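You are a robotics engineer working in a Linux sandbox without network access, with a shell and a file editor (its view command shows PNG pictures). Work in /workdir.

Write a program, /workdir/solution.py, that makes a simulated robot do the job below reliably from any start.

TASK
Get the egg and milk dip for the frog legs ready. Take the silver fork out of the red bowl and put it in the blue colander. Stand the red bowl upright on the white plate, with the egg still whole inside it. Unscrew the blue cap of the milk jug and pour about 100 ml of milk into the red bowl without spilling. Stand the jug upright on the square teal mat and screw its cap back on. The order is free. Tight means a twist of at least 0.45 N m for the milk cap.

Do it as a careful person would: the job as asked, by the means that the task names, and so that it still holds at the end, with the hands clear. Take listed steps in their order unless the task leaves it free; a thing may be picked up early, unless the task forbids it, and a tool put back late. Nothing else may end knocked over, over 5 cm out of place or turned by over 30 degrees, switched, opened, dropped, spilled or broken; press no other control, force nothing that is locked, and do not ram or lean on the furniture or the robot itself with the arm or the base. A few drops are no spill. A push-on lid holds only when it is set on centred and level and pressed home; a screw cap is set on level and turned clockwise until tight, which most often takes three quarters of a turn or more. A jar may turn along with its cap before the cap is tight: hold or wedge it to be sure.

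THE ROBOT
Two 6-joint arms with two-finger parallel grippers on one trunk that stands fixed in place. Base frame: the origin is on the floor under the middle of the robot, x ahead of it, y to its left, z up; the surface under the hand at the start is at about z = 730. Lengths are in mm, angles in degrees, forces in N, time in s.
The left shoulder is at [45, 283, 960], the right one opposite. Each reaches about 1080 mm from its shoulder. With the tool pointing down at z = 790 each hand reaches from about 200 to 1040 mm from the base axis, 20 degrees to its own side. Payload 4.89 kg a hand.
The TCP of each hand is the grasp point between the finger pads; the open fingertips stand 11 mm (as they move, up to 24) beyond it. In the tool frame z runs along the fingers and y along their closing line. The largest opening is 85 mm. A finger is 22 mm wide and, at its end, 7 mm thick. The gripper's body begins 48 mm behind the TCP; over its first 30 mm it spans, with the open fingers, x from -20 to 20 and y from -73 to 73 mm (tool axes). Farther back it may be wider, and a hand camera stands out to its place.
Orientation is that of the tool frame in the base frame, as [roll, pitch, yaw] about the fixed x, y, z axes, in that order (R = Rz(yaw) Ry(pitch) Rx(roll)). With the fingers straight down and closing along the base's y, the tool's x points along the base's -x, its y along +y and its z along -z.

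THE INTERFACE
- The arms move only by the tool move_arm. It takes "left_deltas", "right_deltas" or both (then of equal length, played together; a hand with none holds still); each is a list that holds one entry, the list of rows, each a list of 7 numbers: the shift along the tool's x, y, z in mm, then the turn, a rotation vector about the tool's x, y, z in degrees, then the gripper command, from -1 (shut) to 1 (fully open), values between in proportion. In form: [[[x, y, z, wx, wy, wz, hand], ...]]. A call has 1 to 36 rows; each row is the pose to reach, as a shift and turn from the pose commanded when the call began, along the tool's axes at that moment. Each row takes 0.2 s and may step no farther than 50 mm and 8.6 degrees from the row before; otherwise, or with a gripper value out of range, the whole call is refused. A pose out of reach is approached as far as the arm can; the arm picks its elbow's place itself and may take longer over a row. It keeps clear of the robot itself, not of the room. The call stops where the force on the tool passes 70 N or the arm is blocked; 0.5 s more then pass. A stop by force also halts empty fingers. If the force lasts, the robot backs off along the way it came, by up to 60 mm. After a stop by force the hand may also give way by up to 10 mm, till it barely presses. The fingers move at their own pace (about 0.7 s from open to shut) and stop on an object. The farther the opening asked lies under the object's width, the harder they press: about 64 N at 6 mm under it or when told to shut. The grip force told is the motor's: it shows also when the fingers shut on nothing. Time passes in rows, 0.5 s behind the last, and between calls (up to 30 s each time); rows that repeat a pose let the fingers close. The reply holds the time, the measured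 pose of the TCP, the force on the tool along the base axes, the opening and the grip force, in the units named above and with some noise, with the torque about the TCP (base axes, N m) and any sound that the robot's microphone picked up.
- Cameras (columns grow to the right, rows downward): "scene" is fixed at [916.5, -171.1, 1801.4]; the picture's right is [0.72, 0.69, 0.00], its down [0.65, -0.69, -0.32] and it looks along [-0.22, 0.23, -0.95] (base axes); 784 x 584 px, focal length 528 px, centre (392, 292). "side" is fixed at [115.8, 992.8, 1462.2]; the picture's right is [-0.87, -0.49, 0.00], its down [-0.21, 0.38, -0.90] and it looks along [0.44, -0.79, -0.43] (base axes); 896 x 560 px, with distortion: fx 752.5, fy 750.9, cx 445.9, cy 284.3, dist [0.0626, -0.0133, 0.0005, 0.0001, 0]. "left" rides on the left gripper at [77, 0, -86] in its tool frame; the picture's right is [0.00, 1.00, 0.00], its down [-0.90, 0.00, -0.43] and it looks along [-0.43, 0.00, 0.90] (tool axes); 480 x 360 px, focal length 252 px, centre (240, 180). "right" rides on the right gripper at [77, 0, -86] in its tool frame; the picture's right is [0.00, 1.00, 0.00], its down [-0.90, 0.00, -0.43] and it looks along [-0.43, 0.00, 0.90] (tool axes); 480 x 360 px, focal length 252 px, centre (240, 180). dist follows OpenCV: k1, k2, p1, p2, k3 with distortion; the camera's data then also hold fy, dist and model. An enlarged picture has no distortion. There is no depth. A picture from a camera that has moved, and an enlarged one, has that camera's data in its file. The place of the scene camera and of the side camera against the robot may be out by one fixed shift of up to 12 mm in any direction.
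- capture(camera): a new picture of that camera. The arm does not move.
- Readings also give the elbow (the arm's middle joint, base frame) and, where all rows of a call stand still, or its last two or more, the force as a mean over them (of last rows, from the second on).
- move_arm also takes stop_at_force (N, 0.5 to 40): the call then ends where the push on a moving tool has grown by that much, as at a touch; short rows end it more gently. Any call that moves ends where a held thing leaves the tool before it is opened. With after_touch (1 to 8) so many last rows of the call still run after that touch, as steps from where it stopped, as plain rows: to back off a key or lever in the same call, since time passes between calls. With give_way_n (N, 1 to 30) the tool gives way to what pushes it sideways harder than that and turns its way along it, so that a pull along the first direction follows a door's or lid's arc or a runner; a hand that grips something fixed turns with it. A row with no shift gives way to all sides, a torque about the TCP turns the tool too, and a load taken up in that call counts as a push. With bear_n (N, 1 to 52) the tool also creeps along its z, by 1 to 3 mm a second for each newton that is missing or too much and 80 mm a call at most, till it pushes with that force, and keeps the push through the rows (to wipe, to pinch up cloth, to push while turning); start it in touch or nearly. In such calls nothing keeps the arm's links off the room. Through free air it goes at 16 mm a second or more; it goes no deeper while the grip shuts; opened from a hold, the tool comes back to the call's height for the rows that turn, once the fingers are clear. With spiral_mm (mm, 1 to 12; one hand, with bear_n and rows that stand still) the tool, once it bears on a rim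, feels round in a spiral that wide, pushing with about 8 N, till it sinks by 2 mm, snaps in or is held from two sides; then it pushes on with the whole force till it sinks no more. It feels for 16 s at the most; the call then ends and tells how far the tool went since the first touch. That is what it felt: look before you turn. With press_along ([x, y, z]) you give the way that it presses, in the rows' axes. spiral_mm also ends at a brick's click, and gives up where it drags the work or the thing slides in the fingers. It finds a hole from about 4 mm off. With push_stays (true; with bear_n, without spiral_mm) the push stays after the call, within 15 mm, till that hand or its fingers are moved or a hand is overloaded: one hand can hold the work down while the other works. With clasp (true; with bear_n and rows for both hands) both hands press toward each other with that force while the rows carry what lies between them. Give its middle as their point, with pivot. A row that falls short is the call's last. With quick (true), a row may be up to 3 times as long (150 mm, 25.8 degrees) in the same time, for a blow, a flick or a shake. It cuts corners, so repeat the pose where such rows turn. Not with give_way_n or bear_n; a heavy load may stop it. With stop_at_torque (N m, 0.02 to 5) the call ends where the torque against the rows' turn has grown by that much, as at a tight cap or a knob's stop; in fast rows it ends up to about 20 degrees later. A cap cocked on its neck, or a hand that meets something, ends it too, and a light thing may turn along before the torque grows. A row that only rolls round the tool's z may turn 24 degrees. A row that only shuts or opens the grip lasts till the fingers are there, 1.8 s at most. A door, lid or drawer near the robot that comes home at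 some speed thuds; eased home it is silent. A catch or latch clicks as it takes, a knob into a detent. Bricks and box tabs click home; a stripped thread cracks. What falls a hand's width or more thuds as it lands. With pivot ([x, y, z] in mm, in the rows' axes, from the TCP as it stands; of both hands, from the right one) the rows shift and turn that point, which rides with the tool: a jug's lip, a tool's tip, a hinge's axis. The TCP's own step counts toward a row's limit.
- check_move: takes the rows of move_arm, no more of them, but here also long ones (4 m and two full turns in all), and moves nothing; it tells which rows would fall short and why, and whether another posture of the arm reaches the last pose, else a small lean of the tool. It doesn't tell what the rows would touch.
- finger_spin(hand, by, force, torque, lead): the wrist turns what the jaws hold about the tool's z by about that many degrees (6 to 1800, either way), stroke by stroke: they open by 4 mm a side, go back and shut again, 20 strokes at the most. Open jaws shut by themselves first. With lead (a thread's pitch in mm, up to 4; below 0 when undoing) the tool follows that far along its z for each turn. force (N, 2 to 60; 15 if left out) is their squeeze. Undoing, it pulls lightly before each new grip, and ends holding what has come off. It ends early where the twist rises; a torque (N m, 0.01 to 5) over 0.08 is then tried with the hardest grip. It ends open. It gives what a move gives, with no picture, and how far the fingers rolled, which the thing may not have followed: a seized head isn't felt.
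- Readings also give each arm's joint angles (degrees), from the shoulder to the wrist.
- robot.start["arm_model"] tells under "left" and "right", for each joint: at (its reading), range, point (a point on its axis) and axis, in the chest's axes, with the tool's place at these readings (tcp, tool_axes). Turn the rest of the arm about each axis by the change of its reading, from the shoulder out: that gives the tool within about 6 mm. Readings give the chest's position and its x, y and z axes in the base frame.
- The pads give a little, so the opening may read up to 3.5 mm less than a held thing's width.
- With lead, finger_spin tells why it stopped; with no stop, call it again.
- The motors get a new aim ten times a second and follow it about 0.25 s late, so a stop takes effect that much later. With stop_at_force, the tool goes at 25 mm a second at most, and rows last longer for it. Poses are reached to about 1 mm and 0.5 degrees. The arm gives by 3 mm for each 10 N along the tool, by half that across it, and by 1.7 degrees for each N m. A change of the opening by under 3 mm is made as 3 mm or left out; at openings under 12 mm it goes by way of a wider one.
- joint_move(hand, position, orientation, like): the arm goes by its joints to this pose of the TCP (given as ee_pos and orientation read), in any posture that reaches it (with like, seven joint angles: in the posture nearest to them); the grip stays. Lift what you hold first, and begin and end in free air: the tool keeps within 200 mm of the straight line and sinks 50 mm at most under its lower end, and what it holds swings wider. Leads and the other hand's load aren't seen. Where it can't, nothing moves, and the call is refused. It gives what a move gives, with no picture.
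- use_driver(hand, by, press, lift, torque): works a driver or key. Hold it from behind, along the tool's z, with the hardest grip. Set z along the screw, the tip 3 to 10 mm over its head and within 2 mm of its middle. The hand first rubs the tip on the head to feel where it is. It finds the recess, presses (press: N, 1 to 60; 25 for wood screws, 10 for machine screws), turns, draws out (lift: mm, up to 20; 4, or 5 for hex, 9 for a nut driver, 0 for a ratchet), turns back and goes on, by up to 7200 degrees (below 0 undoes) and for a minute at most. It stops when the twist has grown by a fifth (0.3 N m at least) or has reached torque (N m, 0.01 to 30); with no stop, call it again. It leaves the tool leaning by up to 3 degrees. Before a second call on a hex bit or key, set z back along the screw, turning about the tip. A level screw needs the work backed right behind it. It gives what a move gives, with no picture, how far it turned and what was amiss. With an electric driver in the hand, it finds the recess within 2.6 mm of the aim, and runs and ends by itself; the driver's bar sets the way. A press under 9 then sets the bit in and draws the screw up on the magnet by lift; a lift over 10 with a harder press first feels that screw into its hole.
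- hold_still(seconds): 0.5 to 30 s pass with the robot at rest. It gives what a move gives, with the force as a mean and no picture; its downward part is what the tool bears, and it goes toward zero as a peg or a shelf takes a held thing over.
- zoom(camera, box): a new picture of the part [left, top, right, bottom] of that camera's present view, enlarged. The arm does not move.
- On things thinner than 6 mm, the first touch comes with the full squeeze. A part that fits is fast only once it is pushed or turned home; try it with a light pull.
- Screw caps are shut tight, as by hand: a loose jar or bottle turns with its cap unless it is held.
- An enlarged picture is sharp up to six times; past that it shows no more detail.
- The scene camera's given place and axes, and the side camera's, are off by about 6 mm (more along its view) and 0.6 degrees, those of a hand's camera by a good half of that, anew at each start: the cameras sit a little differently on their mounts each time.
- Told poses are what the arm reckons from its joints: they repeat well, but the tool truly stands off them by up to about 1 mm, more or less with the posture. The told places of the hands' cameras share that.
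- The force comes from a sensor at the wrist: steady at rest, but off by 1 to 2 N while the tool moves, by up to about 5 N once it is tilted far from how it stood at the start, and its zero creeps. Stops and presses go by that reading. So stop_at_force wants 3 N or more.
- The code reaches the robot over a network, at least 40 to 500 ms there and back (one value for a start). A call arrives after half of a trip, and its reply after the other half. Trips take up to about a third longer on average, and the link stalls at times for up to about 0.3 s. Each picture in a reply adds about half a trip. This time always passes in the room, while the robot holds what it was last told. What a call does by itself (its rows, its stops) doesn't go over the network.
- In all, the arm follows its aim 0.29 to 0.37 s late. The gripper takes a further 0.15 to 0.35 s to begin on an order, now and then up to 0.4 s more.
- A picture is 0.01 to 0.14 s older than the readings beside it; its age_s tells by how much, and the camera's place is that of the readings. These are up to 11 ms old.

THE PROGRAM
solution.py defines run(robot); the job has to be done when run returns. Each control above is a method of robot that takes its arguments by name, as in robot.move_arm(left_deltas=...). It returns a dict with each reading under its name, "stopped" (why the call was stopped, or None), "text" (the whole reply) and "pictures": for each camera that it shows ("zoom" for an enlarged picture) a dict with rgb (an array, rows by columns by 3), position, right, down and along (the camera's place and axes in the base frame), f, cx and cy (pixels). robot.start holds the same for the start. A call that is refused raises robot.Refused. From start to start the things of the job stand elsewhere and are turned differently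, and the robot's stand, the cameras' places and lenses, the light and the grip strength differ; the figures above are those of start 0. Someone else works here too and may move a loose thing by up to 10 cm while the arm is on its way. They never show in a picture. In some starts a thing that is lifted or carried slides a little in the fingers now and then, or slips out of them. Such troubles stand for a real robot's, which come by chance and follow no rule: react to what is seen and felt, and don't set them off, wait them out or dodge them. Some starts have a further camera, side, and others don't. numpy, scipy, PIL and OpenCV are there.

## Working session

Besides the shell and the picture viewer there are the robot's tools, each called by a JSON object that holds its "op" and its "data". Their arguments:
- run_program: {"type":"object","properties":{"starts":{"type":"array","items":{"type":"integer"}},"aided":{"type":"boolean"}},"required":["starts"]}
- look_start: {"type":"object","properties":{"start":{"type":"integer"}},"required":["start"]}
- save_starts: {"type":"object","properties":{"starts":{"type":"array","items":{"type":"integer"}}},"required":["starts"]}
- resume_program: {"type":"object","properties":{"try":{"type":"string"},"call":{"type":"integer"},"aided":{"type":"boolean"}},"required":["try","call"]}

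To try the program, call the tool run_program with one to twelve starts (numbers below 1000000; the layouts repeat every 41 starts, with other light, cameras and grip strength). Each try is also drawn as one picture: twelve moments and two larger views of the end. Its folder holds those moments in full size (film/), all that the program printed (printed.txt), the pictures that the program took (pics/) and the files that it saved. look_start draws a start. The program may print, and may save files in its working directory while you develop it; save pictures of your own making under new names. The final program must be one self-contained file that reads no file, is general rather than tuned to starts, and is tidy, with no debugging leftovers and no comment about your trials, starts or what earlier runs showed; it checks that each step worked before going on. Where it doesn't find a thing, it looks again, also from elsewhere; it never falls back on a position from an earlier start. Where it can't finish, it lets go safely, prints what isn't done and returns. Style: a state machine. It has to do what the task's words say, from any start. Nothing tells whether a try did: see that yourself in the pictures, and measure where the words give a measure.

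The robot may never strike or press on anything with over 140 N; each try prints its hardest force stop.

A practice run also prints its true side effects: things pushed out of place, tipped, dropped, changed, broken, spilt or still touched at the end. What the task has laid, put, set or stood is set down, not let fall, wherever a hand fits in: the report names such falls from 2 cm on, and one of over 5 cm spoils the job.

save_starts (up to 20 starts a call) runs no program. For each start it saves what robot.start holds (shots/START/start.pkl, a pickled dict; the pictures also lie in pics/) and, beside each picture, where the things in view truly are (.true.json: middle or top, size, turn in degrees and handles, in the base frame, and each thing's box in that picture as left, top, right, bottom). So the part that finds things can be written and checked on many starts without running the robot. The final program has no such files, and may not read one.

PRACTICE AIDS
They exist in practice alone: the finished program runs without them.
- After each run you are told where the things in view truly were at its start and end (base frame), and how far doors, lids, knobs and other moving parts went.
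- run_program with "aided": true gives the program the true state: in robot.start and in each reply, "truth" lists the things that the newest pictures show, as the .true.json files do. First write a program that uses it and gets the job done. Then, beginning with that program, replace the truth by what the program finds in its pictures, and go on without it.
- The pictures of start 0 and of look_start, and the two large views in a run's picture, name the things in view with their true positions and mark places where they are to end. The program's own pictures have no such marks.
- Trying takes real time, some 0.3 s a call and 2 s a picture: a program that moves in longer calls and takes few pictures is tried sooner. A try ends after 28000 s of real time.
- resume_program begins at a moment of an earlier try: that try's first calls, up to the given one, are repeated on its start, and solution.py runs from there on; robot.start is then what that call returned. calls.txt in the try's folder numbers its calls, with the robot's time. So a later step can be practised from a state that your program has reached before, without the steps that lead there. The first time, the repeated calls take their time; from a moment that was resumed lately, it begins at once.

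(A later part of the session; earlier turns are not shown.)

```bash
cd /workdir/dev; cat src/60_cell.py; sed -n 1,300p src/70_job.py
```

```text
# ---------------------------------------------------------------- the table and what stands on it

MAT_TOP = TABLE + 4
PLATE_WELL = TABLE + 6
HEIGHTS = {BOWL: (TABLE, TABLE + 50, TABLE + 100, TABLE + 150), COLANDER: (TABLE,), PLATE: (TABLE,), MAT: (TABLE,),
           CAP: (TABLE, MAT_TOP + 4), MOUTH: (TABLE, MAT_TOP), LOOSE_CAP: (TABLE, TABLE + 10)}
SURE = {BOWL: 0.5, COLANDER: 0.5, PLATE: 0.45, MAT: 0.3, CAP: 0.5, MOUTH: 0.55, LOOSE_CAP: 0.5}


class Cell:
    """Keeps track of where things stand, and picks poses and viewpoints that leave the arms room."""

    def __init__(self, robot):
        self.link = Link(robot)
        self.left, self.right = Arm(self.link, "left", 1), Arm(self.link, "right", -1)
        self.scene = Camera(self.link, "scene")
        self.at = {}
        self.blocked = 0

    def room(self, arm, poses, near=(), meanwhile=()):
        """The arm's narrowest gap in these poses, but for the things it is to come near.

        A degree left to a joint counts as 3 mm. The other arm counts where it is, or else in the poses
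        that it will have meanwhile.
        """
        slack = arm.slack(poses)
        if slack < 0:
            return slack
        other = self.left if arm is self.right else self.right
        balls = np.vstack([arm.balls(pose) for pose in poses])
        things = [(at_height(foot, 0), max(shape.radius, 60), foot[2] + shape.top)
                  for shape, foot in self.at.items() if shape not in near]
        return min(3 * slack, *(beside(balls, *cylinder) for cylinder in (TRUNK, BASE, *things)),
                   *(between(balls, other.balls(pose)) for pose in meanwhile or [other.pose]))

    def room_to(self, arm, goal, near=(), meanwhile=()):
        """The room at that goal, provided that the joints allow the route there."""
        room = self.room(arm, [goal], near, meanwhile)
        if room < 0:
            return room
        least = min(arm.slack([arm.pose]), 0) - 1
        return room if arm.slack([pose for way in arm.route(goal) for pose in steps(way)]) >= least else -1.0

    def roomiest(self, options, room, enough=35.0):
        """The first option with enough room, or else the one with most; a later one after each blocked try."""
        usable = []
        for option in options:
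            gap = min(room(option), enough)
            if gap > 5:
                usable.append((gap, option))
            if sum(gap == enough for gap, _ in usable) > self.blocked:
                break
        if not usable:
            raise Trouble("no pose leaves the arm room")
        return sorted(usable, key=lambda entry: -entry[0])[min(self.blocked, len(usable) - 1)][1]

    def vantage(self, arm, point, distance, pitch=80.0, aside=0.0):
        yaw = arm.facing(point) + aside
        options = (aimed(point, yaw + swing, pitch - drop, distance)
                   for drop in (0, 10, 20, 30) for swing in swings(25, 75))
        return self.roomiest(options, lambda pose: self.room_to(arm, pose))

    def glance(self, camera, shape, within=25.0):
        """The thing's place as the camera sees it now near its last one, which is then updated; or None."""
        foot = self.at[shape]
        view = camera.zoom(foot + shape.top * UP, 1.15 * shape.radius + within)
        seen = find(view, shape, HEIGHTS[shape], foot, within)
        if seen.score < SURE[shape]:
            return None
        self.at[shape] = seen.foot
        return seen.foot

    def still_there(self, camera, shape):
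        """The thing's place by a last look before the fingers go in."""
        before = self.at[shape]
        foot = self.glance(camera, shape, 20.0)
        if foot is None or apart(foot, before) > 12:
            raise Trouble(f"the {shape.name} is no longer where it was")
        return foot

    def was_moved(self, shape):
        """Whether the scene camera shows the thing away from its last place, which is then updated."""
        foot = self.at[shape]
        now = self.glance(self.scene, shape, 130.0)
        if now is None or apart(now, foot) < 15:
            self.at[shape] = foot
        return self.at[shape] is not foot

    def sweep(self, arm):
        """Pictures of the whole table: from the scene camera, then from the hand in several places."""
        arm.travel(arm.rest)
        yield self.scene.look()
        for x, y in ((450, 250), (450, -150), (750, -150), (750, 250)):
            arm.travel(self.vantage(arm, np.array([x, y * arm.side, TABLE + 100]), 450.0, 65.0))
            yield arm.look()

    def search(self, arm, shape):
        for view in self.sweep(arm):
            seen = find(view, shape, HEIGHTS[shape])
            if seen.score > SURE[shape]:
                self.at[shape] = seen.foot
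                return
        raise Trouble(f"the {shape.name} is nowhere to be seen")

    def locate(self, arm, shape, pitch=80.0):
        """Where the thing stands now, seen from near by with that hand's camera, which stays there."""
        for aside in (0.0, 0.0, 50.0, -50.0):
            if shape not in self.at:
                self.search(arm, shape)
            guess = self.at[shape]
            arm.travel(self.vantage(arm, guess + shape.top * UP, 180.0 + 1.4 * shape.radius, pitch, aside))
            foot = self.glance(arm, shape, 35.0)
            if foot is not None and apart(foot, guess) < 35:
                return foot
            seen = find(arm.look(), shape, HEIGHTS[shape], guess)
            if seen.score > SURE[shape]:
                self.at[shape] = seen.foot
            elif aside:
                self.search(arm, shape)
        raise Trouble(f"the {shape.name} can't be made out")

    def align(self, arm, shape):
        """Finds how the hand's camera really sits on its mount by looking at one thing from four sides."""
        top = self.locate(arm, shape) + shape.top * UP
        views, points = [], []
        for aside, distance in ((-100.0, 300.0), (-35.0, 420.0), (35.0, 300.0), (100.0, 420.0)):
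            arm.travel(self.vantage(arm, top, distance, 75.0, aside))
            view = arm.zoom(top, 1.5 * shape.radius)
            seen = find(view, shape, HEIGHTS[shape], top, 25.0)
            if seen.score > 0.6:
                views.append(view)
                points.append(fit(view, shape, seen.place).foot + shape.top * UP)
        mount, point, misfit = calibrate(views, points, top[2]) if len(views) > 2 else (SAME, top, math.inf)
        if misfit > 2.5:
            raise Trouble(f"the views of the {shape.name} don't agree")
        arm.mount = arm.mount @ mount
        self.at[shape] = point - shape.top * UP


# ---------------------------------------------------------------- the job

MILK = 100.0
LIP = np.array([-18.0, 0.0, 248.0])
WAIT_TILT, FIRST_TILT, LAST_TILT = 60.0, 84.0, 106.0
JUG_CARRY = 860.0
CAP_GRIP, CAP_WIDTH, CAP_LOOSE = 257.5, 42.8, 3.5
FINGERTIPS, JUG_SHOULDER = 21 * UP, 225.5
HELD_CAP = Pose(CAP_GRIP * UP, tool(0.0))
HAND_OVER = Pose(np.array([500.0, -100.0, 1250.0]), tool(130.0, -35.0, 180.0))
CAP_TORQUE = 0.75
THREAD_PITCH = 3.5
TRIES = 5


def millilitres(level):
    """How much milk the bowl holds round the egg at that level."""
    return float(np.interp(level, (0, 13, 20.2, 45), (0, 22, 82, 330)))


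def rim_grip(bowl, side, roll):
    """The tool on the bowl's rim at that bearing, leaning as the wall does."""
    return Pose(bowl + 63.7 * heading(side) + 57 * UP, tool(side + 180, 83.0, roll))


def fork_grip(fork, roll):
    return (fork @ Pose(np.zeros(3), tool(180.0, 65.0, roll))).back(9.0)


def cap_grip(jug, yaw, pitch=90.0):
    R = tool(yaw, pitch)
    return Pose(jug + (CAP_GRIP - 21) * UP + (90 - pitch) / 10 * UP - 21 * R[:, 2], R)


def handle_grip(jug):
    """The tool on the handle's bar of a jug in that pose."""
    return jug @ Pose(HANDLE, tool(180.0, 40.0)).back(5.0)


def pouring(bowl, yaw, tilt):
    """The jug tipped toward that bearing with its lip over the bowl, as low as it clears the rim and the table."""
    R = slanted(np.zeros(3), yaw + 180, tilt).R
    offset = -20 * heading(yaw)
    points = (JUG.points - LIP) @ R.T + offset
    floor = np.interp(np.linalg.norm(points[:, :2], axis=1), (75, 115), (bowl[2] + BOWL.top + 18, TABLE + 60))
    return Pose(at_height(bowl + offset, np.max(floor - points[:, 2])) - R @ LIP, R)


def carried(jug):
    """That pose of the jug at the height where it passes over the other things."""
    return jug.moved((JUG_CARRY - (jug @ JUG.points)[:, 2].min()) * UP)


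class State(Enum):
    PLAN = auto()
    SURVEY = auto()
    TAKE_BOWL = auto()
    STAND_BOWL = auto()
    TAKE_FORK = auto()
    LAY_FORK = auto()
    TAKE_JUG = auto()
    STAND_JUG = auto()
    HOLD_JUG = auto()
    UNSCREW = auto()
    POUR = auto()
    RETURN_JUG = auto()
    SCREW_ON = auto()
    FETCH_FORK = auto()
    FETCH_CAP = auto()
    TURN_CAP = auto()
    REVIEW = auto()
    RECOVER = auto()
    GIVE_UP = auto()
    DONE = auto()


FORK_STATES = {State.TAKE_FORK, State.LAY_FORK, State.FETCH_FORK}


class Goal(Enum):
    BOWL = "the bowl on the plate"
    FORK = "the fork in the colander"
    JUG = "the jug on the mat"
    MILK = "the milk in the bowl"
    CAP = "the cap tight again"


class Job(Cell):
    """The state machine: each state is the method of its name and returns the next state."""

    def __init__(self, robot):
        super().__init__(robot)
        self.done = set()
        self.surveyed = False
        self.jug_top = CAP
        self.regrips = 0
        self.setbacks, self.blocks = Counter(), Counter()

    def run(self):
        state = State.PLAN
        while state is not State.DONE:
            self.blocked = self.blocks[state]
            try:
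                state = getattr(self, state.name.lower())()
            except Trouble as trouble:
                print(f"{state.name}: {trouble}")
                self.blocks[state] += isinstance(trouble, Blocked)
                self.setbacks[state] += 1
                state = State.RECOVER if self.setbacks[state] < TRIES else State.GIVE_UP
        missing = [goal.value for goal in Goal if goal not in self.done]
        print("Not done: " + ", ".join(missing) if missing else "The dip is ready.")

    def plan(self):
        """Picks the next step from what is done and what the hands hold; only the fork can be left out."""
        left, right, done = self.left.load, self.right.load, self.done
        given_up = {state for state, count in self.setbacks.items() if count >= TRIES}
        if given_up - FORK_STATES:
            return State.DONE
        if not self.surveyed:
            return State.SURVEY
        if Goal.BOWL not in done:
            return State.STAND_BOWL if right is BOWL else State.TAKE_BOWL
        if Goal.FORK not in done and not given_up:
            return State.LAY_FORK if right is FORK else State.TAKE_FORK
        if Goal.JUG not in done and self.jug_top is CAP and right is not JUG:
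            return State.STAND_JUG if left is JUG else State.TAKE_JUG
        if Goal.CAP in done:
            return State.REVIEW
        if Goal.JUG in done and self.jug_top is MOUTH and left is not CAP:
            return State.FETCH_CAP
        if right is not JUG:
            return State.HOLD_JUG
        if self.jug_top is CAP:
            return State.UNSCREW
        if Goal.MILK not in done:
            return State.POUR
        return State.SCREW_ON if Goal.JUG in done else State.RETURN_JUG

    def survey(self):
        for arm in (self.left, self.right):
            arm.travel(arm.rest)
        view = self.scene.look()
        for shape in (BOWL, COLANDER, PLATE, MAT, CAP):
            seen = find(view, shape, HEIGHTS[shape])
            if seen.score > SURE[shape]:
                self.at[shape] = seen.foot
        shifts = []
        for arm, shape in ((self.left, MAT), (self.right, PLATE)):
            self.align(arm, shape)
            arm.travel(arm.rest)
            foot = self.at[shape]
            seemed = self.glance(self.scene, shape, 60.0)
            shifts += [] if seemed is None else [foot - seemed]
            self.at[shape] = foot
        if shifts:
            self.scene.mount = self.scene.mount.moved(np.mean(shifts, axis=0) @ view.pose.R)
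            self.scene.whole = self.scene.look()
        self.surveyed = True
        return State.PLAN

    # ------------------------------------------------------------ the bowl

    def take_bowl(self):
        arm = self.right
        self.left.travel(self.left.rest)
        bowl = self.locate(arm, BOWL)
        view = arm.zoom(bowl + 60 * UP, 100.0)
        fork, egg = fork_in_bowl(view, bowl), egg_in_bowl(view, bowl)

        def room(option):
            grips = [rim_grip(bowl + rise * UP, *option) for rise in (0, 80)]
            return min(self.room(arm, grips, (BOWL, PLATE)), math.inf if egg is None else apart(egg, grips[0].p) - 30)

        sides = [side for side in arm.facing(bowl) + 180 + swings(20, 180)
                 if fork is None or abs(wrap(side - bearing(fork.p - bowl))) > 55]
        grip = self.roomiest([(side, roll) for side in sides for roll in (90.0, -90.0)], room)
        arm.travel(rim_grip(bowl, *grip).back(78.0))
        bowl = self.still_there(arm, BOWL)
        arm.reach(rim_grip(bowl, *grip), 38.0)
        arm.take(BOWL, slanted(bowl, 0.0), 5.2)
        del self.at[BOWL]
        arm.go(arm.pose.moved(88 * UP), 60.0)
        return State.STAND_BOWL

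    def stand_bowl(self):
        arm, watcher = self.right, self.left
        if PLATE not in self.at:
            self.search(watcher, PLATE)
        self.was_moved(PLATE)
        hover = at_height(self.at[PLATE], PLATE_WELL + 55)
        poses = (arm.putting(slanted(hover, arm.place.yaw + swing)) for swing in swings(20, 160))
        arm.travel(self.roomiest(poses, lambda pose: self.room(arm, steps(line(arm.pose, pose), 5), (PLATE, COLANDER))),
                   110.0, arm.pose.p[2])
        plate = self.locate(watcher, PLATE, 50.0)
        if apart(plate, hover) > 25:
            watcher.travel(watcher.rest)
            raise Trouble("the plate has been moved")
        for _ in range(2):
            arm.believe(bowl_in_fingers(watcher.zoom(arm.place.p + 40 * UP, 120.0), arm.place))
            short = arm.lower(slanted(at_height(plate, PLATE_WELL), arm.place.yaw), 4.0)
            if short < 9:
                break
        if short > 45:
            raise Trouble(f"the bowl came to rest {short:.0f} mm above the plate's well")
        self.at[BOWL] = arm.place.p
        arm.leave(32.0)
        bowl = self.glance(watcher, BOWL)
        if bowl is None or apart(bowl, plate) > 10 or abs(bowl[2] - PLATE_WELL) > 6:
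            raise Trouble("the bowl doesn't stand in the middle of the plate")
        self.done.add(Goal.BOWL)
        watcher.travel(watcher.rest)
        return State.PLAN

    # ------------------------------------------------------------ the fork

    def take_fork(self):
        arm = self.right
        self.locate(arm, COLANDER)
        for pitch in (88.0, 72.0):
            bowl = self.locate(arm, BOWL, pitch)
            view = arm.zoom(bowl + 60 * UP, 100.0)
            fork = fork_in_bowl(view, bowl)
            if fork is not None:
                break
        else:
            return State.PLAN if self.fork_is_laid() else State.FETCH_FORK
        if egg_in_bowl(view, bowl) is None:
            print("The egg isn't to be seen in the bowl.")
        fork = fork @ SAME.moved([20.0, 0.0, 0.0])
        roll = self.roomiest((0.0, 180.0), lambda roll: self.room(arm, [fork_grip(fork, roll)], (BOWL, PLATE)))
        arm.travel(fork_grip(fork, roll).back(70.0))
        fork = fork.moved(at_height(self.still_there(arm, BOWL) - bowl, 0))
        arm.reach(fork_grip(fork, roll), 38.0)
        arm.take(FORK, fork, 14.0)
        arm.go(arm.pose.moved(120 * UP), 80.0)
        return State.LAY_FORK

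    def lay_fork(self):
        arm = self.right
        self.was_moved(COLANDER)
        colander = self.at[COLANDER]
        poses = (arm.putting(slanted(colander + 68 * heading(side) + 57 * UP, side, tilt))
                 for tilt in (11.0, 5.0) for side in 195 + swings(15, 165))
        pose = self.roomiest(poses, lambda pose: self.room(arm, [pose.back(130.0), pose], (COLANDER,)), 15.0)
        arm.travel(pose.back(130.0), 150.0)
        if self.was_moved(COLANDER):
            raise Trouble("the colander has been moved")
        for _ in range(3):
            if arm.feel(pose, 5.5) < 20:
                break
        arm.leave(30.0)
        if not self.fork_is_laid():
            raise Trouble("the fork isn't to be seen in the colander")
        return State.PLAN

    def fork_is_laid(self):
        """Looks into the colander for the fork, and withdraws the hand."""
        arm = self.right
        colander = self.locate(arm, COLANDER)
        if fork_in_colander(arm.zoom(colander + 35 * UP, 110.0), colander) is not None:
            self.done.add(Goal.FORK)
        arm.travel(arm.rest)
        return Goal.FORK in self.done

    # ------------------------------------------------------------ the jug

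    def find_jug(self):
        """The standing jug's pose with x toward its handle, by the left hand's camera."""
        for pitch in (80.0, 65.0, 50.0):
            foot = self.locate(self.left, self.jug_top, pitch)
            yaw = handle_bearing(self.left.zoom(foot + 170 * UP, 110.0), foot)
            if yaw is not None:
                return slanted(foot, yaw)
        raise Trouble("the jug's handle can't be made out")

    def jug_places(self):
        """The poses of the jug on the mat that leave the right hand most room at the handle."""
        arm, mat = self.right, at_height(self.at[MAT], MAT_TOP)
        places = [slanted(mat, arm.facing(mat) + 180 + swing) for swing in swings(15, 75)]
        rooms = [self.room(arm, [grip.back(70.0), grip], (MAT,), [self.left.rest]) for grip in map(handle_grip, places)]
        return [place for place, room in zip(places, rooms) if room >= min(30.0, max(rooms) - 5)]

    def mat_under(self, jug):
        """Where the mat lies, seen past the jug with the left hand's camera."""
        self.left.travel(self.vantage(self.left, jug + 70 * UP, 420.0, 50.0))
        mat = self.glance(self.left, MAT, 110.0)
        if mat is None or apart(jug, mat) > 30:
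            raise Trouble("the mat isn't under the jug")
        return mat

    def check_jug_on_mat(self):
        if apart(self.mat_under(self.at[self.jug_top]), self.locate(self.left, self.jug_top)) > 12:
            raise Trouble("the jug doesn't stand on the middle of the mat")
        self.done.add(Goal.JUG)

    def take_jug(self):
        arm = self.left
        self.right.travel(self.right.rest)
```

```bash
cd /workdir/dev; sed -n 301,640p src/70_job.py
```

```text
        jug = self.find_jug()
        options = [(arm.facing(jug.p) + swing, pitch) for pitch in (70.0, 60.0, 50.0) for swing in swings(20, 60)]
        grip = self.roomiest(options, lambda option: self.room(
            arm, [cap_grip(jug.p, *option), cap_grip(jug.p + 60 * UP, *option)], (CAP,)), 15.0)
        arm.travel(cap_grip(jug.p, *grip).back(85.0))
        jug = Pose(self.still_there(arm, CAP), jug.R)
        arm.reach(cap_grip(jug.p, *grip), 70.0)
        arm.take(JUG, jug, CAP_WIDTH)
        del self.at[CAP]
        arm.go(arm.pose.moved(60 * UP), 60.0)
        return State.STAND_JUG

    def stand_jug(self):
        arm = self.left
        if MAT not in self.at:
            self.search(self.right, MAT)
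        self.was_moved(MAT)
        start = arm.place

        def route(place, rise, aside):
            goal = Pose(at_height(place.p, TABLE + rise), place.R)
            first = Pose(at_height(start.p, TABLE + rise), start.R)
            via = first.toward(goal, 0.5).moved(aside * np.cross(UP, heading(bearing(goal.p - first.p))))
            return [arm.putting(pose) for pose in (first, via, goal)]

        places = self.jug_places()
        routes = (route(place, rise, aside) for rise in (60.0, 130.0) for place in places for aside in swings(50, 150))
        way = self.roomiest(routes, lambda way: self.room(arm, steps(through(way), 15)), 12.0)
        arm.go(way[0], 80.0)
        arm.follow(through(way), 110.0)
        if self.was_moved(MAT):
            raise Trouble("the mat has been moved")
        self.set_jug_down(arm, 70.0)
        self.check_jug_on_mat()
        return State.PLAN

    def set_jug_down(self, arm, opening):
        short = arm.lower(slanted(at_height(self.at[MAT], MAT_TOP), arm.place.yaw), 3.0)
        if short > 25:
            raise Trouble(f"the jug came to rest {short:.0f} mm above the mat")
        self.at[self.jug_top] = at_height(arm.place.p, MAT_TOP)
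        arm.leave(opening)

    def hold_jug(self):
        arm = self.right
        jug = self.find_jug()
        grip = handle_grip(jug)
        ways = [line(arm.pose, grip.back(70.0), bulge=bulge) for bulge in (0.0, 50.0, 100.0)]
        try:
            arm.follow(self.roomiest(ways, lambda way: self.room(arm, steps(way, 9) + [grip], (self.jug_top,)), 15.0))
        except Trouble:
            if self.jug_top is CAP:
                self.done.discard(Goal.JUG)
            raise
        jug = Pose(self.still_there(self.left, self.jug_top), jug.R)
        arm.reach(handle_grip(jug), 47.0)
        arm.take(JUG, jug, 15.7)
        return State.PLAN

    def over_cap(self, jug):
        """The left hand's grip on the cap from straight above."""
        arm = self.left
        grips = (cap_grip(jug, arm.facing(jug) + swing) for swing in swings(30, 90))
        return self.roomiest(grips, lambda grip: self.room(arm, [grip.back(85.0)], (CAP, MOUTH)))

    def unscrew(self):
        arm = self.left
        grip = self.over_cap(self.locate(arm, CAP))
        arm.travel(grip.back(85.0))
        arm.reach(Pose(self.still_there(arm, CAP) + CAP_GRIP * UP, grip.R), 62.0)
        stop, _ = arm.spin(by=-720.0, force=50.0, lead=-THREAD_PITCH)
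        if "come off" not in stop:
            raise Trouble(f"the cap didn't come off: {stop}")
        self.at[MOUTH], self.jug_top = self.at.pop(CAP), MOUTH
        self.lift_cap()
        return State.PLAN

    def lift_cap(self):
        """Lifts the loose cap off the neck, and looks that the jug is open."""
        arm = self.left
        arm.take(CAP, arm.pose @ HELD_CAP, CAP_WIDTH)
        arm.go(arm.pose.back(60.0), 50.0)
        self.locate(arm, MOUTH, 88.0)

    def carry_jug(self, goal):
        """Brings the open jug by its handle to that pose, over the other things."""
        arm = self.right
        start = arm.place
        arm.go(arm.putting(carried(start)), 80.0)
        arm.follow(lambda t: arm.putting(carried(start.toward(goal, t))), 110.0)

    def regard_jug(self):
        """Looks with the left hand's camera how the jug hangs in the right hand; tells whether that hold is good."""
        arm = self.right
        gripped = arm.pose @ handle_grip(SAME).inverse()
        seen = jug_in_fingers(self.left.look(), gripped)
        return arm.believe(seen) and np.linalg.norm(seen.place @ HANDLE - gripped @ HANDLE) < 25

    def pour(self):
        arm, watcher = self.right, self.left
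        watcher.travel(watcher.rest)
        self.was_moved(BOWL)
        bowl = self.at[BOWL]
        self.at.pop(MOUTH, None)
        self.done.discard(Goal.JUG)

        def tipping(yaw):
            return [arm.putting(pouring(bowl, yaw, tilt)) for tilt in (WAIT_TILT, FIRST_TILT, 95.0, LAST_TILT)]

        def posts(yaw):
            return [aimed(bowl + 40 * UP, yaw - 90 + swing, pitch, distance)
                    for distance in (400.0, 480.0) for pitch in (48.0, 56.0) for swing in swings(15, 60)]

        def room(yaw):
            sweep = tipping(yaw)
            own = self.room(arm, sweep, (BOWL, PLATE, MAT))
            if own < 0:
                return own
            return min(own, 2 * max(self.room(watcher, [post], meanwhile=sweep) for post in posts(yaw)))

        yaw = self.roomiest([yaw for yaw in arm.facing(bowl) + swings(5, 90) if -15 < yaw < 105], room)
        self.carry_jug(pouring(bowl, yaw, WAIT_TILT))
        sweep = (*tipping(yaw), arm.pose)
        watcher.travel(self.roomiest(posts(yaw), lambda post: self.room_to(watcher, post, meanwhile=sweep)))
        if self.glance(watcher, BOWL, 110.0) is None or apart(self.at[BOWL], bowl) > 25:
            raise Trouble("the bowl isn't under the jug")
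        bowl = self.still_there(watcher, BOWL)
        self.tip(bowl, yaw, WAIT_TILT, 90.0)
        if not self.regard_jug() and self.regrips < 2:
            print("The jug has slid in the fingers, and is to be set down and taken anew.")
            self.regrips += 1
            return State.RETURN_JUG
        try:
            self.dose(bowl, yaw)
        finally:
            if arm.holds():
                self.tip(bowl, yaw, WAIT_TILT, 90.0)
        self.done.add(Goal.MILK)
        watcher.travel(watcher.rest)
        return State.PLAN

    def tip(self, bowl, yaw, tilt, speed):
        arm = self.right
        now = math.degrees(math.acos(arm.place.R[2, 2]))
        off = arm.place.p - pouring(bowl, yaw, now).p
        arm.follow(lambda t: arm.putting(pouring(bowl, yaw, now + t * (tilt - now)).moved((1 - t) * off)), speed)

    def dose(self, bowl, yaw):
        """Tips the jug bit by bit while the left camera gauges the milk; tips it back for each exact reading."""
        def gauge():
            view = self.left.zoom(bowl + 40 * UP, 90.0)
            seen = fit(view, BOWL, slanted(bowl, 0.0), 6.0)
            if seen.score < 0.3 or apart(seen.foot, bowl) > 12:
                raise Trouble("the bowl is no longer under the jug")
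            return millilitres(milk_level(view, bowl)), self.link.readings["time"]

        tilt = FIRST_TILT
        volume, then = gauge()
        while volume < MILK - 10:
            self.tip(bowl, yaw, tilt, 60.0)
            flow = 0.0
            while volume + 1.5 * flow < MILK - 3:
                if flow < 5:
                    tilt += 0.4 if volume else 0.8
                    if tilt > LAST_TILT:
                        raise Trouble(f"the jug gave only {volume:.0f} ml")
                    self.right.play([self.right.putting(pouring(bowl, yaw, tilt))])
                else:
                    self.link.wait(0.5)
                before, earlier = volume, then
                volume, then = gauge()
                flow = (volume - before) / (then - earlier)
            self.tip(bowl, yaw, tilt - 10, 120.0)
            self.link.wait(4.0)
            volume, then = gauge()
            tilt -= 0.4
        print(f"Poured about {volume:.0f} ml.")

    def return_jug(self):
        arm = self.right
        self.left.travel(self.left.rest)
        self.at.pop(MOUTH, None)
        self.was_moved(MAT)
        place = self.jug_places()[0]
        self.carry_jug(place)
        arm.go(arm.putting(place.moved(65 * UP)), 80.0)
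        self.mat_under(place.p)
        self.regard_jug()
        self.set_jug_down(arm, 47.0)
        self.check_jug_on_mat()
        return State.PLAN

    def screw_on(self):
        arm = self.left
        seat = at_height(self.locate(arm, MOUTH, 88.0), MAT_TOP + CAP_LOOSE)
        grip = self.over_cap(seat)
        arm.travel(arm.putting(grip.back(85.0) @ HELD_CAP))
        arm.believe(cap_in_fingers(arm.zoom(arm.place.p + CAP.top * UP, 2.3 * CAP.radius), arm.place))
        lowest = seat + max(0.0, JUG_SHOULDER - (arm.grasp.inverse() @ FINGERTIPS)[2]) * UP
        if arm.lower(Pose(lowest, arm.place.R), 5.0) > 4:
            arm.wriggle()
        if arm.place.p[2] > lowest[2] + 4 and self.setbacks[State.SCREW_ON] < 2:
            raise Trouble("the cap didn't go over the jug's neck")
        seated = arm.place.p[2] < seat[2] + 6
        arm.let_go(55.0)
        if not seated:
            raise Trouble("the cap has slid in the fingers, and is left on the neck to be taken anew")
        self.at[CAP], self.jug_top = self.at.pop(MOUTH), CAP
        arm.go(grip, 50.0)
        stop, rolled = arm.spin(by=900.0, force=40.0, lead=THREAD_PITCH, torque=CAP_TORQUE)
        arm.leave(65.0)
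        if "torque asked for" not in stop or rolled < 120:
            raise Trouble(f"the cap didn't run down its thread: {rolled:.0f} degrees, {stop}")
        self.right.leave(47.0)
        if self.locate(arm, CAP)[2] > MAT_TOP + 2:
            raise Trouble("the cap stands too high")
        self.done.add(Goal.CAP)
        return State.PLAN

    # ------------------------------------------------------------ things that have slipped

    def fetch_fork(self):
        """Looks at the fallen fork from straight above, so that its height doesn't matter, and feels down to it."""
        arm = self.right
        middle = fork_fallen(self.scene.whole, self.scene.look())
        for _ in range(2):
            if middle is not None:
                arm.travel(self.vantage(arm, middle.p, 380.0, 90.0))
                middle = fork_near(arm.zoom(middle.p, 130.0), middle)
        if middle is None:
            raise Trouble("the fork is nowhere to be seen")
        grips = (fork_grip(Pose(at_height(middle @ [55, 0, 0], TABLE + 6), middle.R), roll) for roll in (0.0, 180.0))
        grip = self.roomiest(grips, lambda grip: self.room_to(arm, grip, (MAT, PLATE)), 15.0)
        arm.travel(grip.moved(135 * UP))
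        arm.grip(28.0)
        arm.feel(grip, 4.0)
        arm.take(FORK, Pose(at_height(middle @ [72, 0, 0], arm.pose.p[2] - 25), middle.R), 12.0)
        arm.go(arm.pose.moved(100 * UP), 80.0)
        return State.LAY_FORK

    def over_loose_cap(self, arm):
        """Brings that hand over the fallen cap; tells the grip on it, and the place of a jug that would wear it so."""
        below = (CAP.top - LOOSE_CAP.top - 2) * UP
        cap = self.locate(arm, LOOSE_CAP)
        options = [(arm.facing(cap) + swing, pitch) for pitch in (90.0, 70.0, 55.0) for swing in swings(30, 150)]
        yaw, pitch = self.roomiest(options, lambda option: self.room_to(
            arm, cap_grip(cap - below, *option), (LOOSE_CAP, MAT, PLATE)), 12.0)
        arm.travel(cap_grip(cap - below, yaw, pitch).back(70.0))
        foot = self.still_there(arm, LOOSE_CAP) - below
        return cap_grip(foot, yaw, pitch), slanted(foot, yaw)

    def take_loose_cap(self, arm, grip, place):
        arm.reach(grip, 58.0)
        arm.take(CAP, place, CAP_WIDTH)
        del self.at[LOOSE_CAP]
        arm.go(grip.moved(70 * UP), 80.0)

    def fetch_cap(self):
        """Looks for the cap on the jug's neck, then on the table; there the shut fingertips feel which side is up."""
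        arm, jug = self.left, self.at[MOUTH]
        arm.travel(self.vantage(arm, jug + CAP.top * UP, 210.0))
        if cap_on_neck(arm.look(), jug):
            grip = self.over_cap(jug + 5 * UP)
            arm.travel(grip.back(85.0))
            arm.reach(grip, 62.0)
            self.lift_cap()
            return State.PLAN
        if self.right.load is JUG:
            self.right.leave(47.0)
        self.right.travel(self.right.rest)
        grip, place = self.over_loose_cap(arm)
        arm.grip(0.0)
        arm.go(grip.moved(35 * UP), 100.0)
        closed_side_up = arm.feel(grip.moved(5 * UP), 4.0, 2.0)
        arm.go(grip.back(70.0), 100.0)
        if not closed_side_up:
            arm.travel(arm.rest)
            return State.TURN_CAP
        self.take_loose_cap(arm, grip, place)
        return State.PLAN

    def turn_cap(self):
        """The right hand takes the overturned cap and holds its closed side out to the left hand."""
        left, right = self.left, self.right
        self.take_loose_cap(right, *self.over_loose_cap(right))
        right.travel(right.putting(HAND_OVER @ HELD_CAP))
        grip = right.place @ HELD_CAP @ Pose(31 * UP, turn([1, 1, 0], 180.0))
        left.travel(grip.back(90.0))
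        left.reach(grip, 62.0)
        left.take(CAP, grip @ HELD_CAP, CAP_WIDTH)
        right.leave(62.0)
        right.travel(right.rest)
        left.travel(left.rest)
        return State.PLAN

    # ------------------------------------------------------------ the end, and setbacks

    def review(self):
        """With the hands clear, looks whether the bowl and the jug still stand where they belong."""
        for arm in (self.left, self.right):
            arm.travel(arm.rest)
        for goal, shapes in ((Goal.BOWL, (BOWL, PLATE)), (Goal.JUG, (CAP, MAT))):
            for shape in shapes:
                self.was_moved(shape)
            if apart(*(self.at[shape] for shape in shapes)) > 25:
                self.done.discard(goal)
                raise Trouble(f"no longer true: {goal.value}")
        return State.DONE

    def recover(self):
        """Frees the empty hands, and withdraws each hand that carries no more than the cap."""
        for arm in (self.left, self.right):
            if not arm.holds():
                arm.let_go(max(arm.width + 15, 40.0))
            if arm.load in (None, CAP):
                if arm.pose.p[2] < CRUISE - 40:
                    arm.go(arm.pose.back(50.0), 80.0)
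                arm.travel(arm.rest)
        return State.PLAN

    def give_up(self):
        """Puts back what the hands hold where they took it, and clears them away."""
        with suppress(Trouble):
            self.recover()
        for arm in (self.right, self.left):
            with suppress(Trouble):
                if arm.holds() and max(arm.place.gap(arm.taken_from)) > 10:
                    arm.travel(arm.putting(arm.taken_from.moved(40 * UP)), 110.0)
                    arm.lower(arm.taken_from, 4.0)
                if arm.holds():
                    arm.leave(arm.width + 30)
                arm.travel(arm.rest)
        return State.PLAN


def run(robot):
    Job(robot).run()
```

```bash
cd /workdir/dev; cat rs.py; echo ------; cat inj.py; echo -----; ls /workdir; ls /workdir/runs 2>/dev/null | tail -20
```

```text
import sys
from common import *
# usage: rs.py run cols scale n...
ims=[]
for n in sys.argv[4:]:
    run=sys.argv[1]
    if ':' in n: run,n=n.split(':')
    i=np.ascontiguousarray(rv(run,int(n)).rgb.astype(np.uint8))
    if i.shape[1]!=480: i=cv2.resize(i,(480,360),interpolation=cv2.INTER_AREA)
    cv2.putText(i,n,(4,22),0,0.7,(255,255,0),2); ims.append(i)
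sheet(ims,int(sys.argv[2]),'/workdir/v/out.png',float(sys.argv[3]))
------

# ---- practice-only: deliberate drops
def _start_of(robot):
    p = np.array(robot.start["pictures"]["scene"]["position"])
    return min(_KEYS, key=lambda k: np.linalg.norm(p - _KEYS[k]))

def _drop(arm):
    arm.opening = 62.0
    arm.play([arm.pose] * 4)
    arm.opening = 0.0
    arm.play([arm.pose] * 4)

def run(robot):
    k = _start_of(robot)
    j = Job(robot)
    print("scenario", k, _PLAN[k])
    what, arg = _PLAN[k]
    fired = []
    if what in ("fork", "forkshots"):
        lay = j.lay_fork
        def lay_fork():
            if not fired:
                fired.append(1)
                arm = j.right
                goal = at_height(j.at[BOWL] + arg[0] * (j.at[COLANDER] - j.at[BOWL]), arg[1])
                arm.travel(Pose(goal, turn(UP, arg[2]) @ arm.pose.R), 150.0, arm.pose.p[2])
                try:
                    _drop(arm)
                finally:
                    if what == "forkshots":
                        arm.load = None
                        arm.travel(arm.rest)
                        j.scene.look()
                        for d, pitch, aside in ((400, 80, 0), (300, 80, 0), (400, 65, 50)):
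                            arm.travel(j.vantage(arm, at_height(goal, TABLE), d, pitch, aside))
                            arm.look()
                        return State.DONE
            return lay()
        j.lay_fork = lay_fork
        j.take_jug = lambda: State.DONE
    if what == "cap":
        state = arg[0]
        orig = getattr(j, state)
        def hooked():
            if not fired:
                fired.append(1)
                arm = j.left
                if arg[1] == "jug":
                    arm.travel(Pose(j.at[MOUTH] + (CAP_GRIP + 25) * UP + np.array([arg[2], 0, 0]), tool(arm.facing(j.at[MOUTH]))))
                elif arg[1] == "flip":
                    r = j.right
                    r.leave(47.0); r.travel(r.rest); arm.travel(arm.rest)
                    arm.regard(arm, CAP)
                    g = HAND_OVER @ Pose(31 * UP, turn([1, 1, 0], 180.0))
                    arm.travel(arm.putting(g @ HELD_CAP))
                    r.travel(HAND_OVER.back(90)); r.reach(HAND_OVER, 62.0); r.take(CAP, HAND_OVER @ HELD_CAP, CAP_WIDTH)
                    arm.leave(62.0); arm.travel(arm.rest)
                    q = np.array(arg[2], float)
                    r.travel(Pose(q + 30 * UP, tool(r.facing(q)))); r.feel(Pose(q - 10 * UP, r.pose.R), 4.0); r.leave(60.0); r.travel(r.rest)
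                    raise Trouble("injected overturned cap")
                elif arg[1] == "free":
                    m = j.at[MAT]
                    q = np.array(arg[2], float) + at_height(j.at[COLANDER] - [820, 91, 0], 0)
                    arm.travel(Pose(q, tool(arm.facing(q), arg[3])))
                _drop(arm)
            return orig()
        setattr(j, state, hooked)
    j.run()
-----
dev
pics
runs
shots
solution.py
start0
v
034_start25
034_start26
034_start42
035_start42
035_start53
036_start25
036_start42
037_start54
037_start55
037_start56
037_start57
037_start58
037_start59
037_start60
037_start61
037_start62
037_start63
037_start64
037_start65
038_start54
```

```bash
cd /workdir/runs/038_start54; ls | head -30; ls | wc -l; cat printed.txt; sed -n 195,250p log.txt | cut -c1-260; echo; sed -n 205,230p calls.txt | cut -c1-200; cat seen.txt | tail -30
```

```text
calls.txt
film
film.png
jug149.pkl
jug204.pkl
log.txt
milk.txt
pics
printed.txt
seen.txt
solution.py
v001.pkl
v002.pkl
v003.pkl
v006.pkl
v009.pkl
v013.pkl
v017.pkl
v021.pkl
v025.pkl
v028.pkl
v031.pkl
v035.pkl
v038.pkl
v041.pkl
v044.pkl
v046.pkl
v047.pkl
v049.pkl
v050.pkl
100
Poured about 94 ml.
SCREW_ON: the cap didn't go over the jug's neck
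SCREW_ON: the cap didn't go over the jug's neck
SCREW_ON: the cap didn't go over the jug's neck
SCREW_ON: the cap didn't go over the jug's neck
SCREW_ON: the cap didn't go over the jug's neck
Not done: the cap tight again
195 t425.6 move_arm  play<follow<tip<pour<run<run right p[311, -154, 976] w15.6 g63.6 F[0.4, 0.2, -2.4] M[0.12, -0.05, -0.01]
196 t429.6 move_arm  play<follow<travel<pour<run<run left p[362, 519, 1172] w42.2 g58.8 F[-0.8, 0.1, 0.0] M[-0.01, -0.11, -0.02]
197 t431.6 move_arm  play<follow<travel<return_jug<run<run left p[360, 519, 1170] w42.2 g58.6 F[0.0, -0.5, -0.2] M[0.07, -0.01, 0.0]
198 t431.6 zoom scene zoom<glance<_glance2<was_moved<return_jug<run
199 t434.8 move_arm  play<follow<go<carry_jug<return_jug<run right p[311, -154, 1045] w15.6 g63.6 F[0.5, 0.1, -2.8] M[0.12, -0.04, -0.02]
200 t440.1 move_arm  play<follow<carry_jug<return_jug<run<run right p[469, 102, 1038] w15.6 g63.5 F[-1.4, -1.2, -2.8] M[0.05, 0.0, 0.03]
201 t442.8 move_arm  play<follow<go<return_jug<run<run right p[470, 102, 965] w15.6 g63.9 F[-1.1, -1.0, -3.0] M[0.05, 0.03, 0.04]
202 t446.3 move_arm  play<follow<travel<mat_under<return_jug<run left p[359, 186, 1094] w41.4 g55.7 F[0.7, 0.9, 0.2] M[-0.1, 0.06, -0.11]
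203 t446.3 zoom left zoom<zoom<glance<_glance2<mat_under<return_jug
204 t446.3 capture left look<regard_jug<return_jug<run<run<<module>
205 t449.9 move_arm  play<follow<go<lower<set_jug_down<return_jug right p[469, 101, 943] w15.6 g63.5 F[-1.4, -1.4, -3.6] M[0.1, -0.04, 0.06]
206 t453.3 move_arm  play<feel<lower<set_jug_down<return_jug<run right p[470, 101, 921] w15.6 g63.6 F[-1.0, -0.6, -3.3] M[0.06, -0.03, 0.02] STOP stopped in row 13 (right hand): the force on the tool changed by as much as was asked; the commanded pose now lies
207 t455.4 move_arm  play<grip<let_go<leave<set_jug_down<return_jug right p[470, 101, 921] w47.5 g0.2 F[-1.5, -0.7, -1.2] M[0.16, -0.16, -0.02]
208 t457.9 move_arm  play<follow<go<leave<set_jug_down<return_jug right p[424, 63, 965] w47.5 g0.1 F[-1.3, -1.3, -1.0] M[0.21, -0.13, 0.05]
209 t457.9 zoom left zoom<zoom<glance<_glance2<mat_under<check_jug_on_mat
210 t461.3 move_arm  play<follow<travel<locate<check_jug_on_mat<return_jug left p[555, 124, 1098] w41.0 g55.8 F[0.0, -0.1, 0.5] M[0.01, 0.01, 0.0]
211 t461.3 zoom left zoom<zoom<glance<_glance2<locate<check_jug_on_mat
212 t461.3 zoom left zoom<zoom<glance<_glance2<locate<find_jug
213 t461.3 zoom left zoom<zoom<find_jug<hold_jug<run<run
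214 t464.9 move_arm  play<follow<hold_jug<run<run<<module> right p[434, 68, 965] w47.5 g0.1 F[-1.8, -1.2, -0.8] M[0.17, -0.16, -0.01]
215 t464.9 zoom left zoom<zoom<glance<_glance2<still_there<hold_jug
216 t467.2 move_arm  play<follow<go<reach<hold_jug<run right p[443, 75, 954] w47.5 g0.1 F[-1.8, -1.7, -0.6] M[0.19, -0.15, 0.05]
217 t470.8 move_arm  play<feel<reach<hold_jug<run<run right p[473, 104, 920] w47.5 g0.1 F[-0.8, -1.2, -0.5] M[0.14, -0.07, 0.08]
218 t473.1 move_arm  play<grip<take<hold_jug<run<run right p[473, 104, 919] w15.6 g63.4 F[-0.9, -1.7, -0.4] M[0.18, -0.06, 0.05]
219 t475.3 move_arm  play<follow<travel<locate<screw_on<run left p[571, 121, 1091] w41.0 g56.3 F[-0.1, -0.1, -0.5] M[0.0, 0.0, -0.01]
220 t475.3 zoom left zoom<zoom<glance<_glance2<locate<screw_on
221 t477.9 move_arm  play<follow<travel<screw_on<run<run left p[514, 139, 1080] w41.0 g56.2 F[0.3, -0.4, 0.2] M[0.05, 0.05, -0.01]
222 t477.9 zoom left zoom<zoom<screw_on<run<run<<module>
223 t481.3 move_arm  play<follow<go<lower<screw_on<run left p[516, 139, 991] w42.9 g61.1 F[-0.1, -0.3, 1.1] M[0.02, -0.02, 0.0]
224 t483.3 move_arm  play<feel<lower<screw_on<run<run left p[515, 139, 984] w42.9 g61.1 F[0.9, 0.0, 0.9] M[-0.01, 0.1, 0.0] STOP stopped in row 6 (left hand): the force on the tool changed by as much as was asked; the commanded pose now lies on the row's line,
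225 t500.9 move_arm  play<wriggle<screw_on<run<run<<module> left p[521, 139, 982] w42.6 g60.1 F[-3.7, -3.5, 5.4] M[-0.15, 0.16, -0.06] || the left tool went since the first touch: [5.7, -0.3, -1.8]
226 t504.0 move_arm  play<follow<go<recover<run<run left p[522, 140, 1030] w44.5 g36.7 F[-0.2, -0.3, -0.3] M[0.04, -0.01, -0.02]
227 t506.1 move_arm  play<follow<travel<recover<run<run left p[522, 140, 1090] w44.5 g36.8 F[0.0, -0.3, -0.3] M[0.06, 0.0, -0.02]
228 t509.9 move_arm  play<follow<travel<recover<run<run left p[360, 519, 1171] w44.5 g37.0 F[0.3, -0.3, -0.3] M[0.06, 0.01, -0.01]
229 t513.7 move_arm  play<follow<travel<locate<screw_on<run left p[569, 121, 1089] w44.5 g36.3 F[0.1, -0.5, 0.3] M[0.07, 0.05, -0.01]
230 t513.7 zoom left zoom<zoom<glance<_glance2<locate<screw_on
231 t516.3 move_arm  play<follow<travel<screw_on<run<run left p[516, 139, 1090] w44.5 g36.8 F[0.8, 0.0, 0.2] M[0.02, 0.11, -0.02]
232 t518.2 move_arm  play<follow<travel<screw_on<run<run left p[516, 140, 1047] w44.5 g36.9 F[0.3, -0.7, 0.3] M[0.09, 0.04, 0.01]
233 t518.2 zoom left zoom<zoom<screw_on<run<run<<module>
234 t521.2 move_arm  play<follow<go<lower<screw_on<run left p[517, 140, 995] w44.5 g36.4 F[-1.7, 1.1, 11.9] M[-0.06, -0.03, -0.01]
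235 t522.6 move_arm  play<feel<lower<screw_on<run<run left p[517, 140, 994] w44.8 g27.0 F[-0.6, -1.0, 3.1] M[0.01, -0.04, -0.01] STOP stopped in row 3 (left hand): the force on the tool changed by as much as was asked; the commanded pose now lies on the row's 
236 t536.2 move_arm  play<wriggle<screw_on<run<run<<module> left p[514, 144, 985] w44.8 g31.9 F[0.6, 0.6, 1.3] M[0.01, 0.04, 0.0] STOP stopped in row 3 (left hand): it sank and bears again, or is held from two sides; the commanded pose is now the measured one 
237 t538.8 move_arm  play<follow<go<recover<run<run left p[515, 145, 1035] w44.8 g31.5 F[0.3, -0.5, 0.2] M[0.07, 0.04, -0.04]
238 t540.9 move_arm  play<follow<travel<recover<run<run left p[514, 145, 1090] w44.8 g30.7 F[0.1, -0.1, -0.1] M[0.01, 0.01, -0.02]
239 t544.5 move_arm  play<follow<travel<recover<run<run left p[360, 520, 1170] w44.5 g30.5 F[0.3, -0.1, 0.6] M[0.03, 0.03, -0.02]
240 t548.3 move_arm  play<follow<travel<locate<screw_on<run left p[571, 121, 1090] w44.5 g30.0 F[0.1, -0.1, 0.5] M[0.0, 0.03, 0.0]
241 t548.3 zoom left zoom<zoom<glance<_glance2<locate<screw_on
242 t550.9 move_arm  play<follow<travel<screw_on<run<run left p[517, 140, 1090] w44.5 g29.7 F[0.1, -0.1, 0.1] M[0.03, 0.01, -0.02]
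243 t552.8 move_arm  play<follow<travel<screw_on<run<run left p[517, 139, 1047] w44.5 g29.6 F[0.3, -0.3, 0.7] M[0.04, 0.04, 0.0]
244 t552.8 zoom left zoom<zoom<screw_on<run<run<<module>
245 t555.8 move_arm  play<follow<go<lower<screw_on<run left p[516, 140, 992] w44.5 g29.7 F[-0.4, 1.8, 4.8] M[-0.09, 0.01, 0.0]
246 t557.1 move_arm  play<feel<lower<screw_on<run<run left p[516, 140, 992] w44.5 g30.2 F[-0.5, 1.0, 2.0] M[0.02, 0.03, -0.02] STOP stopped in row 3 (left hand): the force on the tool changed by as much as was asked; the commanded pose now lies on the row's li
247 t562.0 move_arm  play<wriggle<screw_on<run<run<<module> left p[515, 144, 983] w44.5 g30.3 F[-0.1, 0.8, 1.1] M[0.0, 0.04, 0.0] STOP stopped in row 3 (left hand): it sank and bears again, or is held from two sides; the commanded pose is now the measured one 
248 t564.5 move_arm  play<follow<go<recover<run<run left p[515, 145, 1033] w44.5 g30.1 F[0.3, -0.1, 0.4] M[0.01, 0.03, -0.02]
249 t566.6 move_arm  play<follow<travel<recover<run<run left p[515, 146, 1090] w44.5 g30.2 F[0.5, 0.0, 0.1] M[0.0, 0.08, -0.02]
250 t570.2 move_arm  play<follow<travel<recover<run<run left p[360, 520, 1169] w44.5 g29.4 F[0.2, -0.2, 0.4] M[0.03, 0.01, -0.02]

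205 449.9 s move_arm
206 453.3 s move_arm
207 455.4 s move_arm
208 457.9 s move_arm
209 458.3 s zoom
210 461.3 s move_arm
211 461.6 s zoom
212 462.1 s zoom
213 462.5 s zoom
214 464.9 s move_arm
215 465.1 s zoom
216 467.2 s move_arm
217 470.8 s move_arm
218 473.1 s move_arm
219 475.3 s move_arm
220 475.5 s zoom
221 477.9 s move_arm
222 478.2 s zoom
223 481.3 s move_arm
224 483.3 s move_arm
225 500.9 s move_arm
226 504.0 s move_arm
227 506.1 s move_arm
228 509.9 s move_arm
229 513.7 s move_arm
230 514.0 s zoom
87 scene blue colander [868.8, 42.2, 730.0] -> [867.6, 44.0, 730.0] 
91 scene blue colander [868.8, 42.2, 730.0] -> [867.5, 43.9, 730.0] 
97 right blue colander [868.8, 42.2, 730.0] -> [868.0, 42.4, 730.0] 
102 left jug's cap [901.3, 226.6, 730.0] -> [906.7, 231.7, 730.9] 
105 left jug's cap [906.7, 231.7, 730.9] -> [907.2, 231.7, 730.9] 
110 scene teal mat [511.1, 136.6, 730.0] -> [511.0, 136.5, 730.0] 
113 scene teal mat [511.1, 136.6, 730.0] -> [510.6, 136.9, 730.0] 
120 left teal mat [511.1, 136.6, 730.0] -> [510.8, 137.2, 730.0] 
122 left jug's cap [511.8, 136.9, 734.0] -> [511.2, 137.2, 734.8] 
123 left jug's cap [511.2, 137.2, 734.8] -> [511.2, 137.2, 734.8] 
126 left jug's cap [511.2, 137.2, 734.8] -> [511.1, 137.3, 734.8] 
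130 left jug's cap [511.1, 137.3, 734.8] -> [511.6, 136.5, 735.0] 
132 left jug's cap [511.6, 136.5, 735.0] -> [511.9, 136.0, 734.3] 
140 left jug's mouth [511.9, 136.0, 734.3] -> [508.5, 137.3, 734.0] 
142 scene red bowl [368.0, -59.6, 734.3] -> [366.0, -59.1, 731.3] 
146 left red bowl [368.0, -59.6, 734.3] -> [369.5, -59.9, 735.7] 
147 left red bowl [369.5, -59.9, 735.7] -> [369.4, -59.8, 736.3] 
149 jug in fingers [0. 0.] [0. 0. 0.]
198 scene teal mat [510.8, 137.2, 730.0] -> [511.3, 135.9, 730.0] 
203 left teal mat [510.8, 137.2, 730.0] -> [511.5, 136.6, 730.0] 
204 jug in fingers [9.5 3. ] [9.4 0.  1.6]
209 left teal mat [511.5, 136.6, 730.0] -> [511.4, 136.7, 730.0] 
211 left jug's mouth [511.8, 137.4, 734.0] -> [513.8, 139.3, 734.0] 
212 left jug's mouth [513.8, 139.3, 734.0] -> [513.8, 139.3, 734.0] 
215 left jug's mouth [513.8, 139.3, 734.0] -> [513.7, 139.3, 734.0] 
220 left jug's mouth [513.7, 139.3, 734.0] -> [513.5, 139.5, 734.0] 
230 left jug's mouth [513.5, 139.5, 734.0] -> [513.5, 139.6, 734.0] 
241 left jug's mouth [513.5, 139.6, 734.0] -> [513.9, 139.6, 734.0] 
252 left jug's mouth [513.9, 139.6, 734.0] -> [514.4, 138.6, 734.0] 
263 left jug's mouth [514.4, 138.6, 734.0] -> [514.5, 138.0, 734.0] 
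```

```bash
cd /workdir/dev; cat common.py
```

```text
import pickle, json, numpy as np, cv2, os
def load(s):
    return pickle.load(open(f'/workdir/shots/{s}/start.pkl','rb'))
def truth(s):
    T={}
    for c in ['scene','left','right','side']:
        p=f'/workdir/shots/{s}/pics/000_{c}.true.json'
        if os.path.exists(p):
            for t in json.load(open(p))['things']:
                T.setdefault(t['name'],t)
    return T
def sheet(ims,cols,path,scale=1):
    h=max(i.shape[0] for i in ims); w=max(i.shape[1] for i in ims)
    rows=(len(ims)+cols-1)//cols
    S=np.zeros((rows*h,cols*w,3),np.uint8)
    for k,i in enumerate(ims):
        S[k//cols*h:k//cols*h+i.shape[0],k%cols*w:k%cols*w+i.shape[1]]=i
    if scale!=1: S=cv2.resize(S,None,fx=scale,fy=scale,interpolation=cv2.INTER_AREA if scale<1 else cv2.INTER_CUBIC)
    cv2.imwrite(path,S[:,:,::-1])
def rv(run,n):
    import sol,glob
    pic,p,R=pickle.load(open(glob.glob(f'/workdir/runs/{run}*/v{n:03d}.pkl')[0],'rb')); v=sol.View(pic); v.pose=sol.Pose(p,R); return v
def overlay(v,shape,foot,yaw=0,col=(255,255,0),img=None):
    img=np.ascontiguousarray(v.rgb.astype(np.uint8)) if img is None else img
    pts,_=shape.outline(v,yaw if hasattr(yaw,"R") else __import__("sol").slanted(np.array(foot,float),yaw))
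    for p in v.project(np.array(foot,float)+pts)[::2]: cv2.circle(img,(int(round(p[0])),int(round(p[1]))),1,col,-1)
    return img
```

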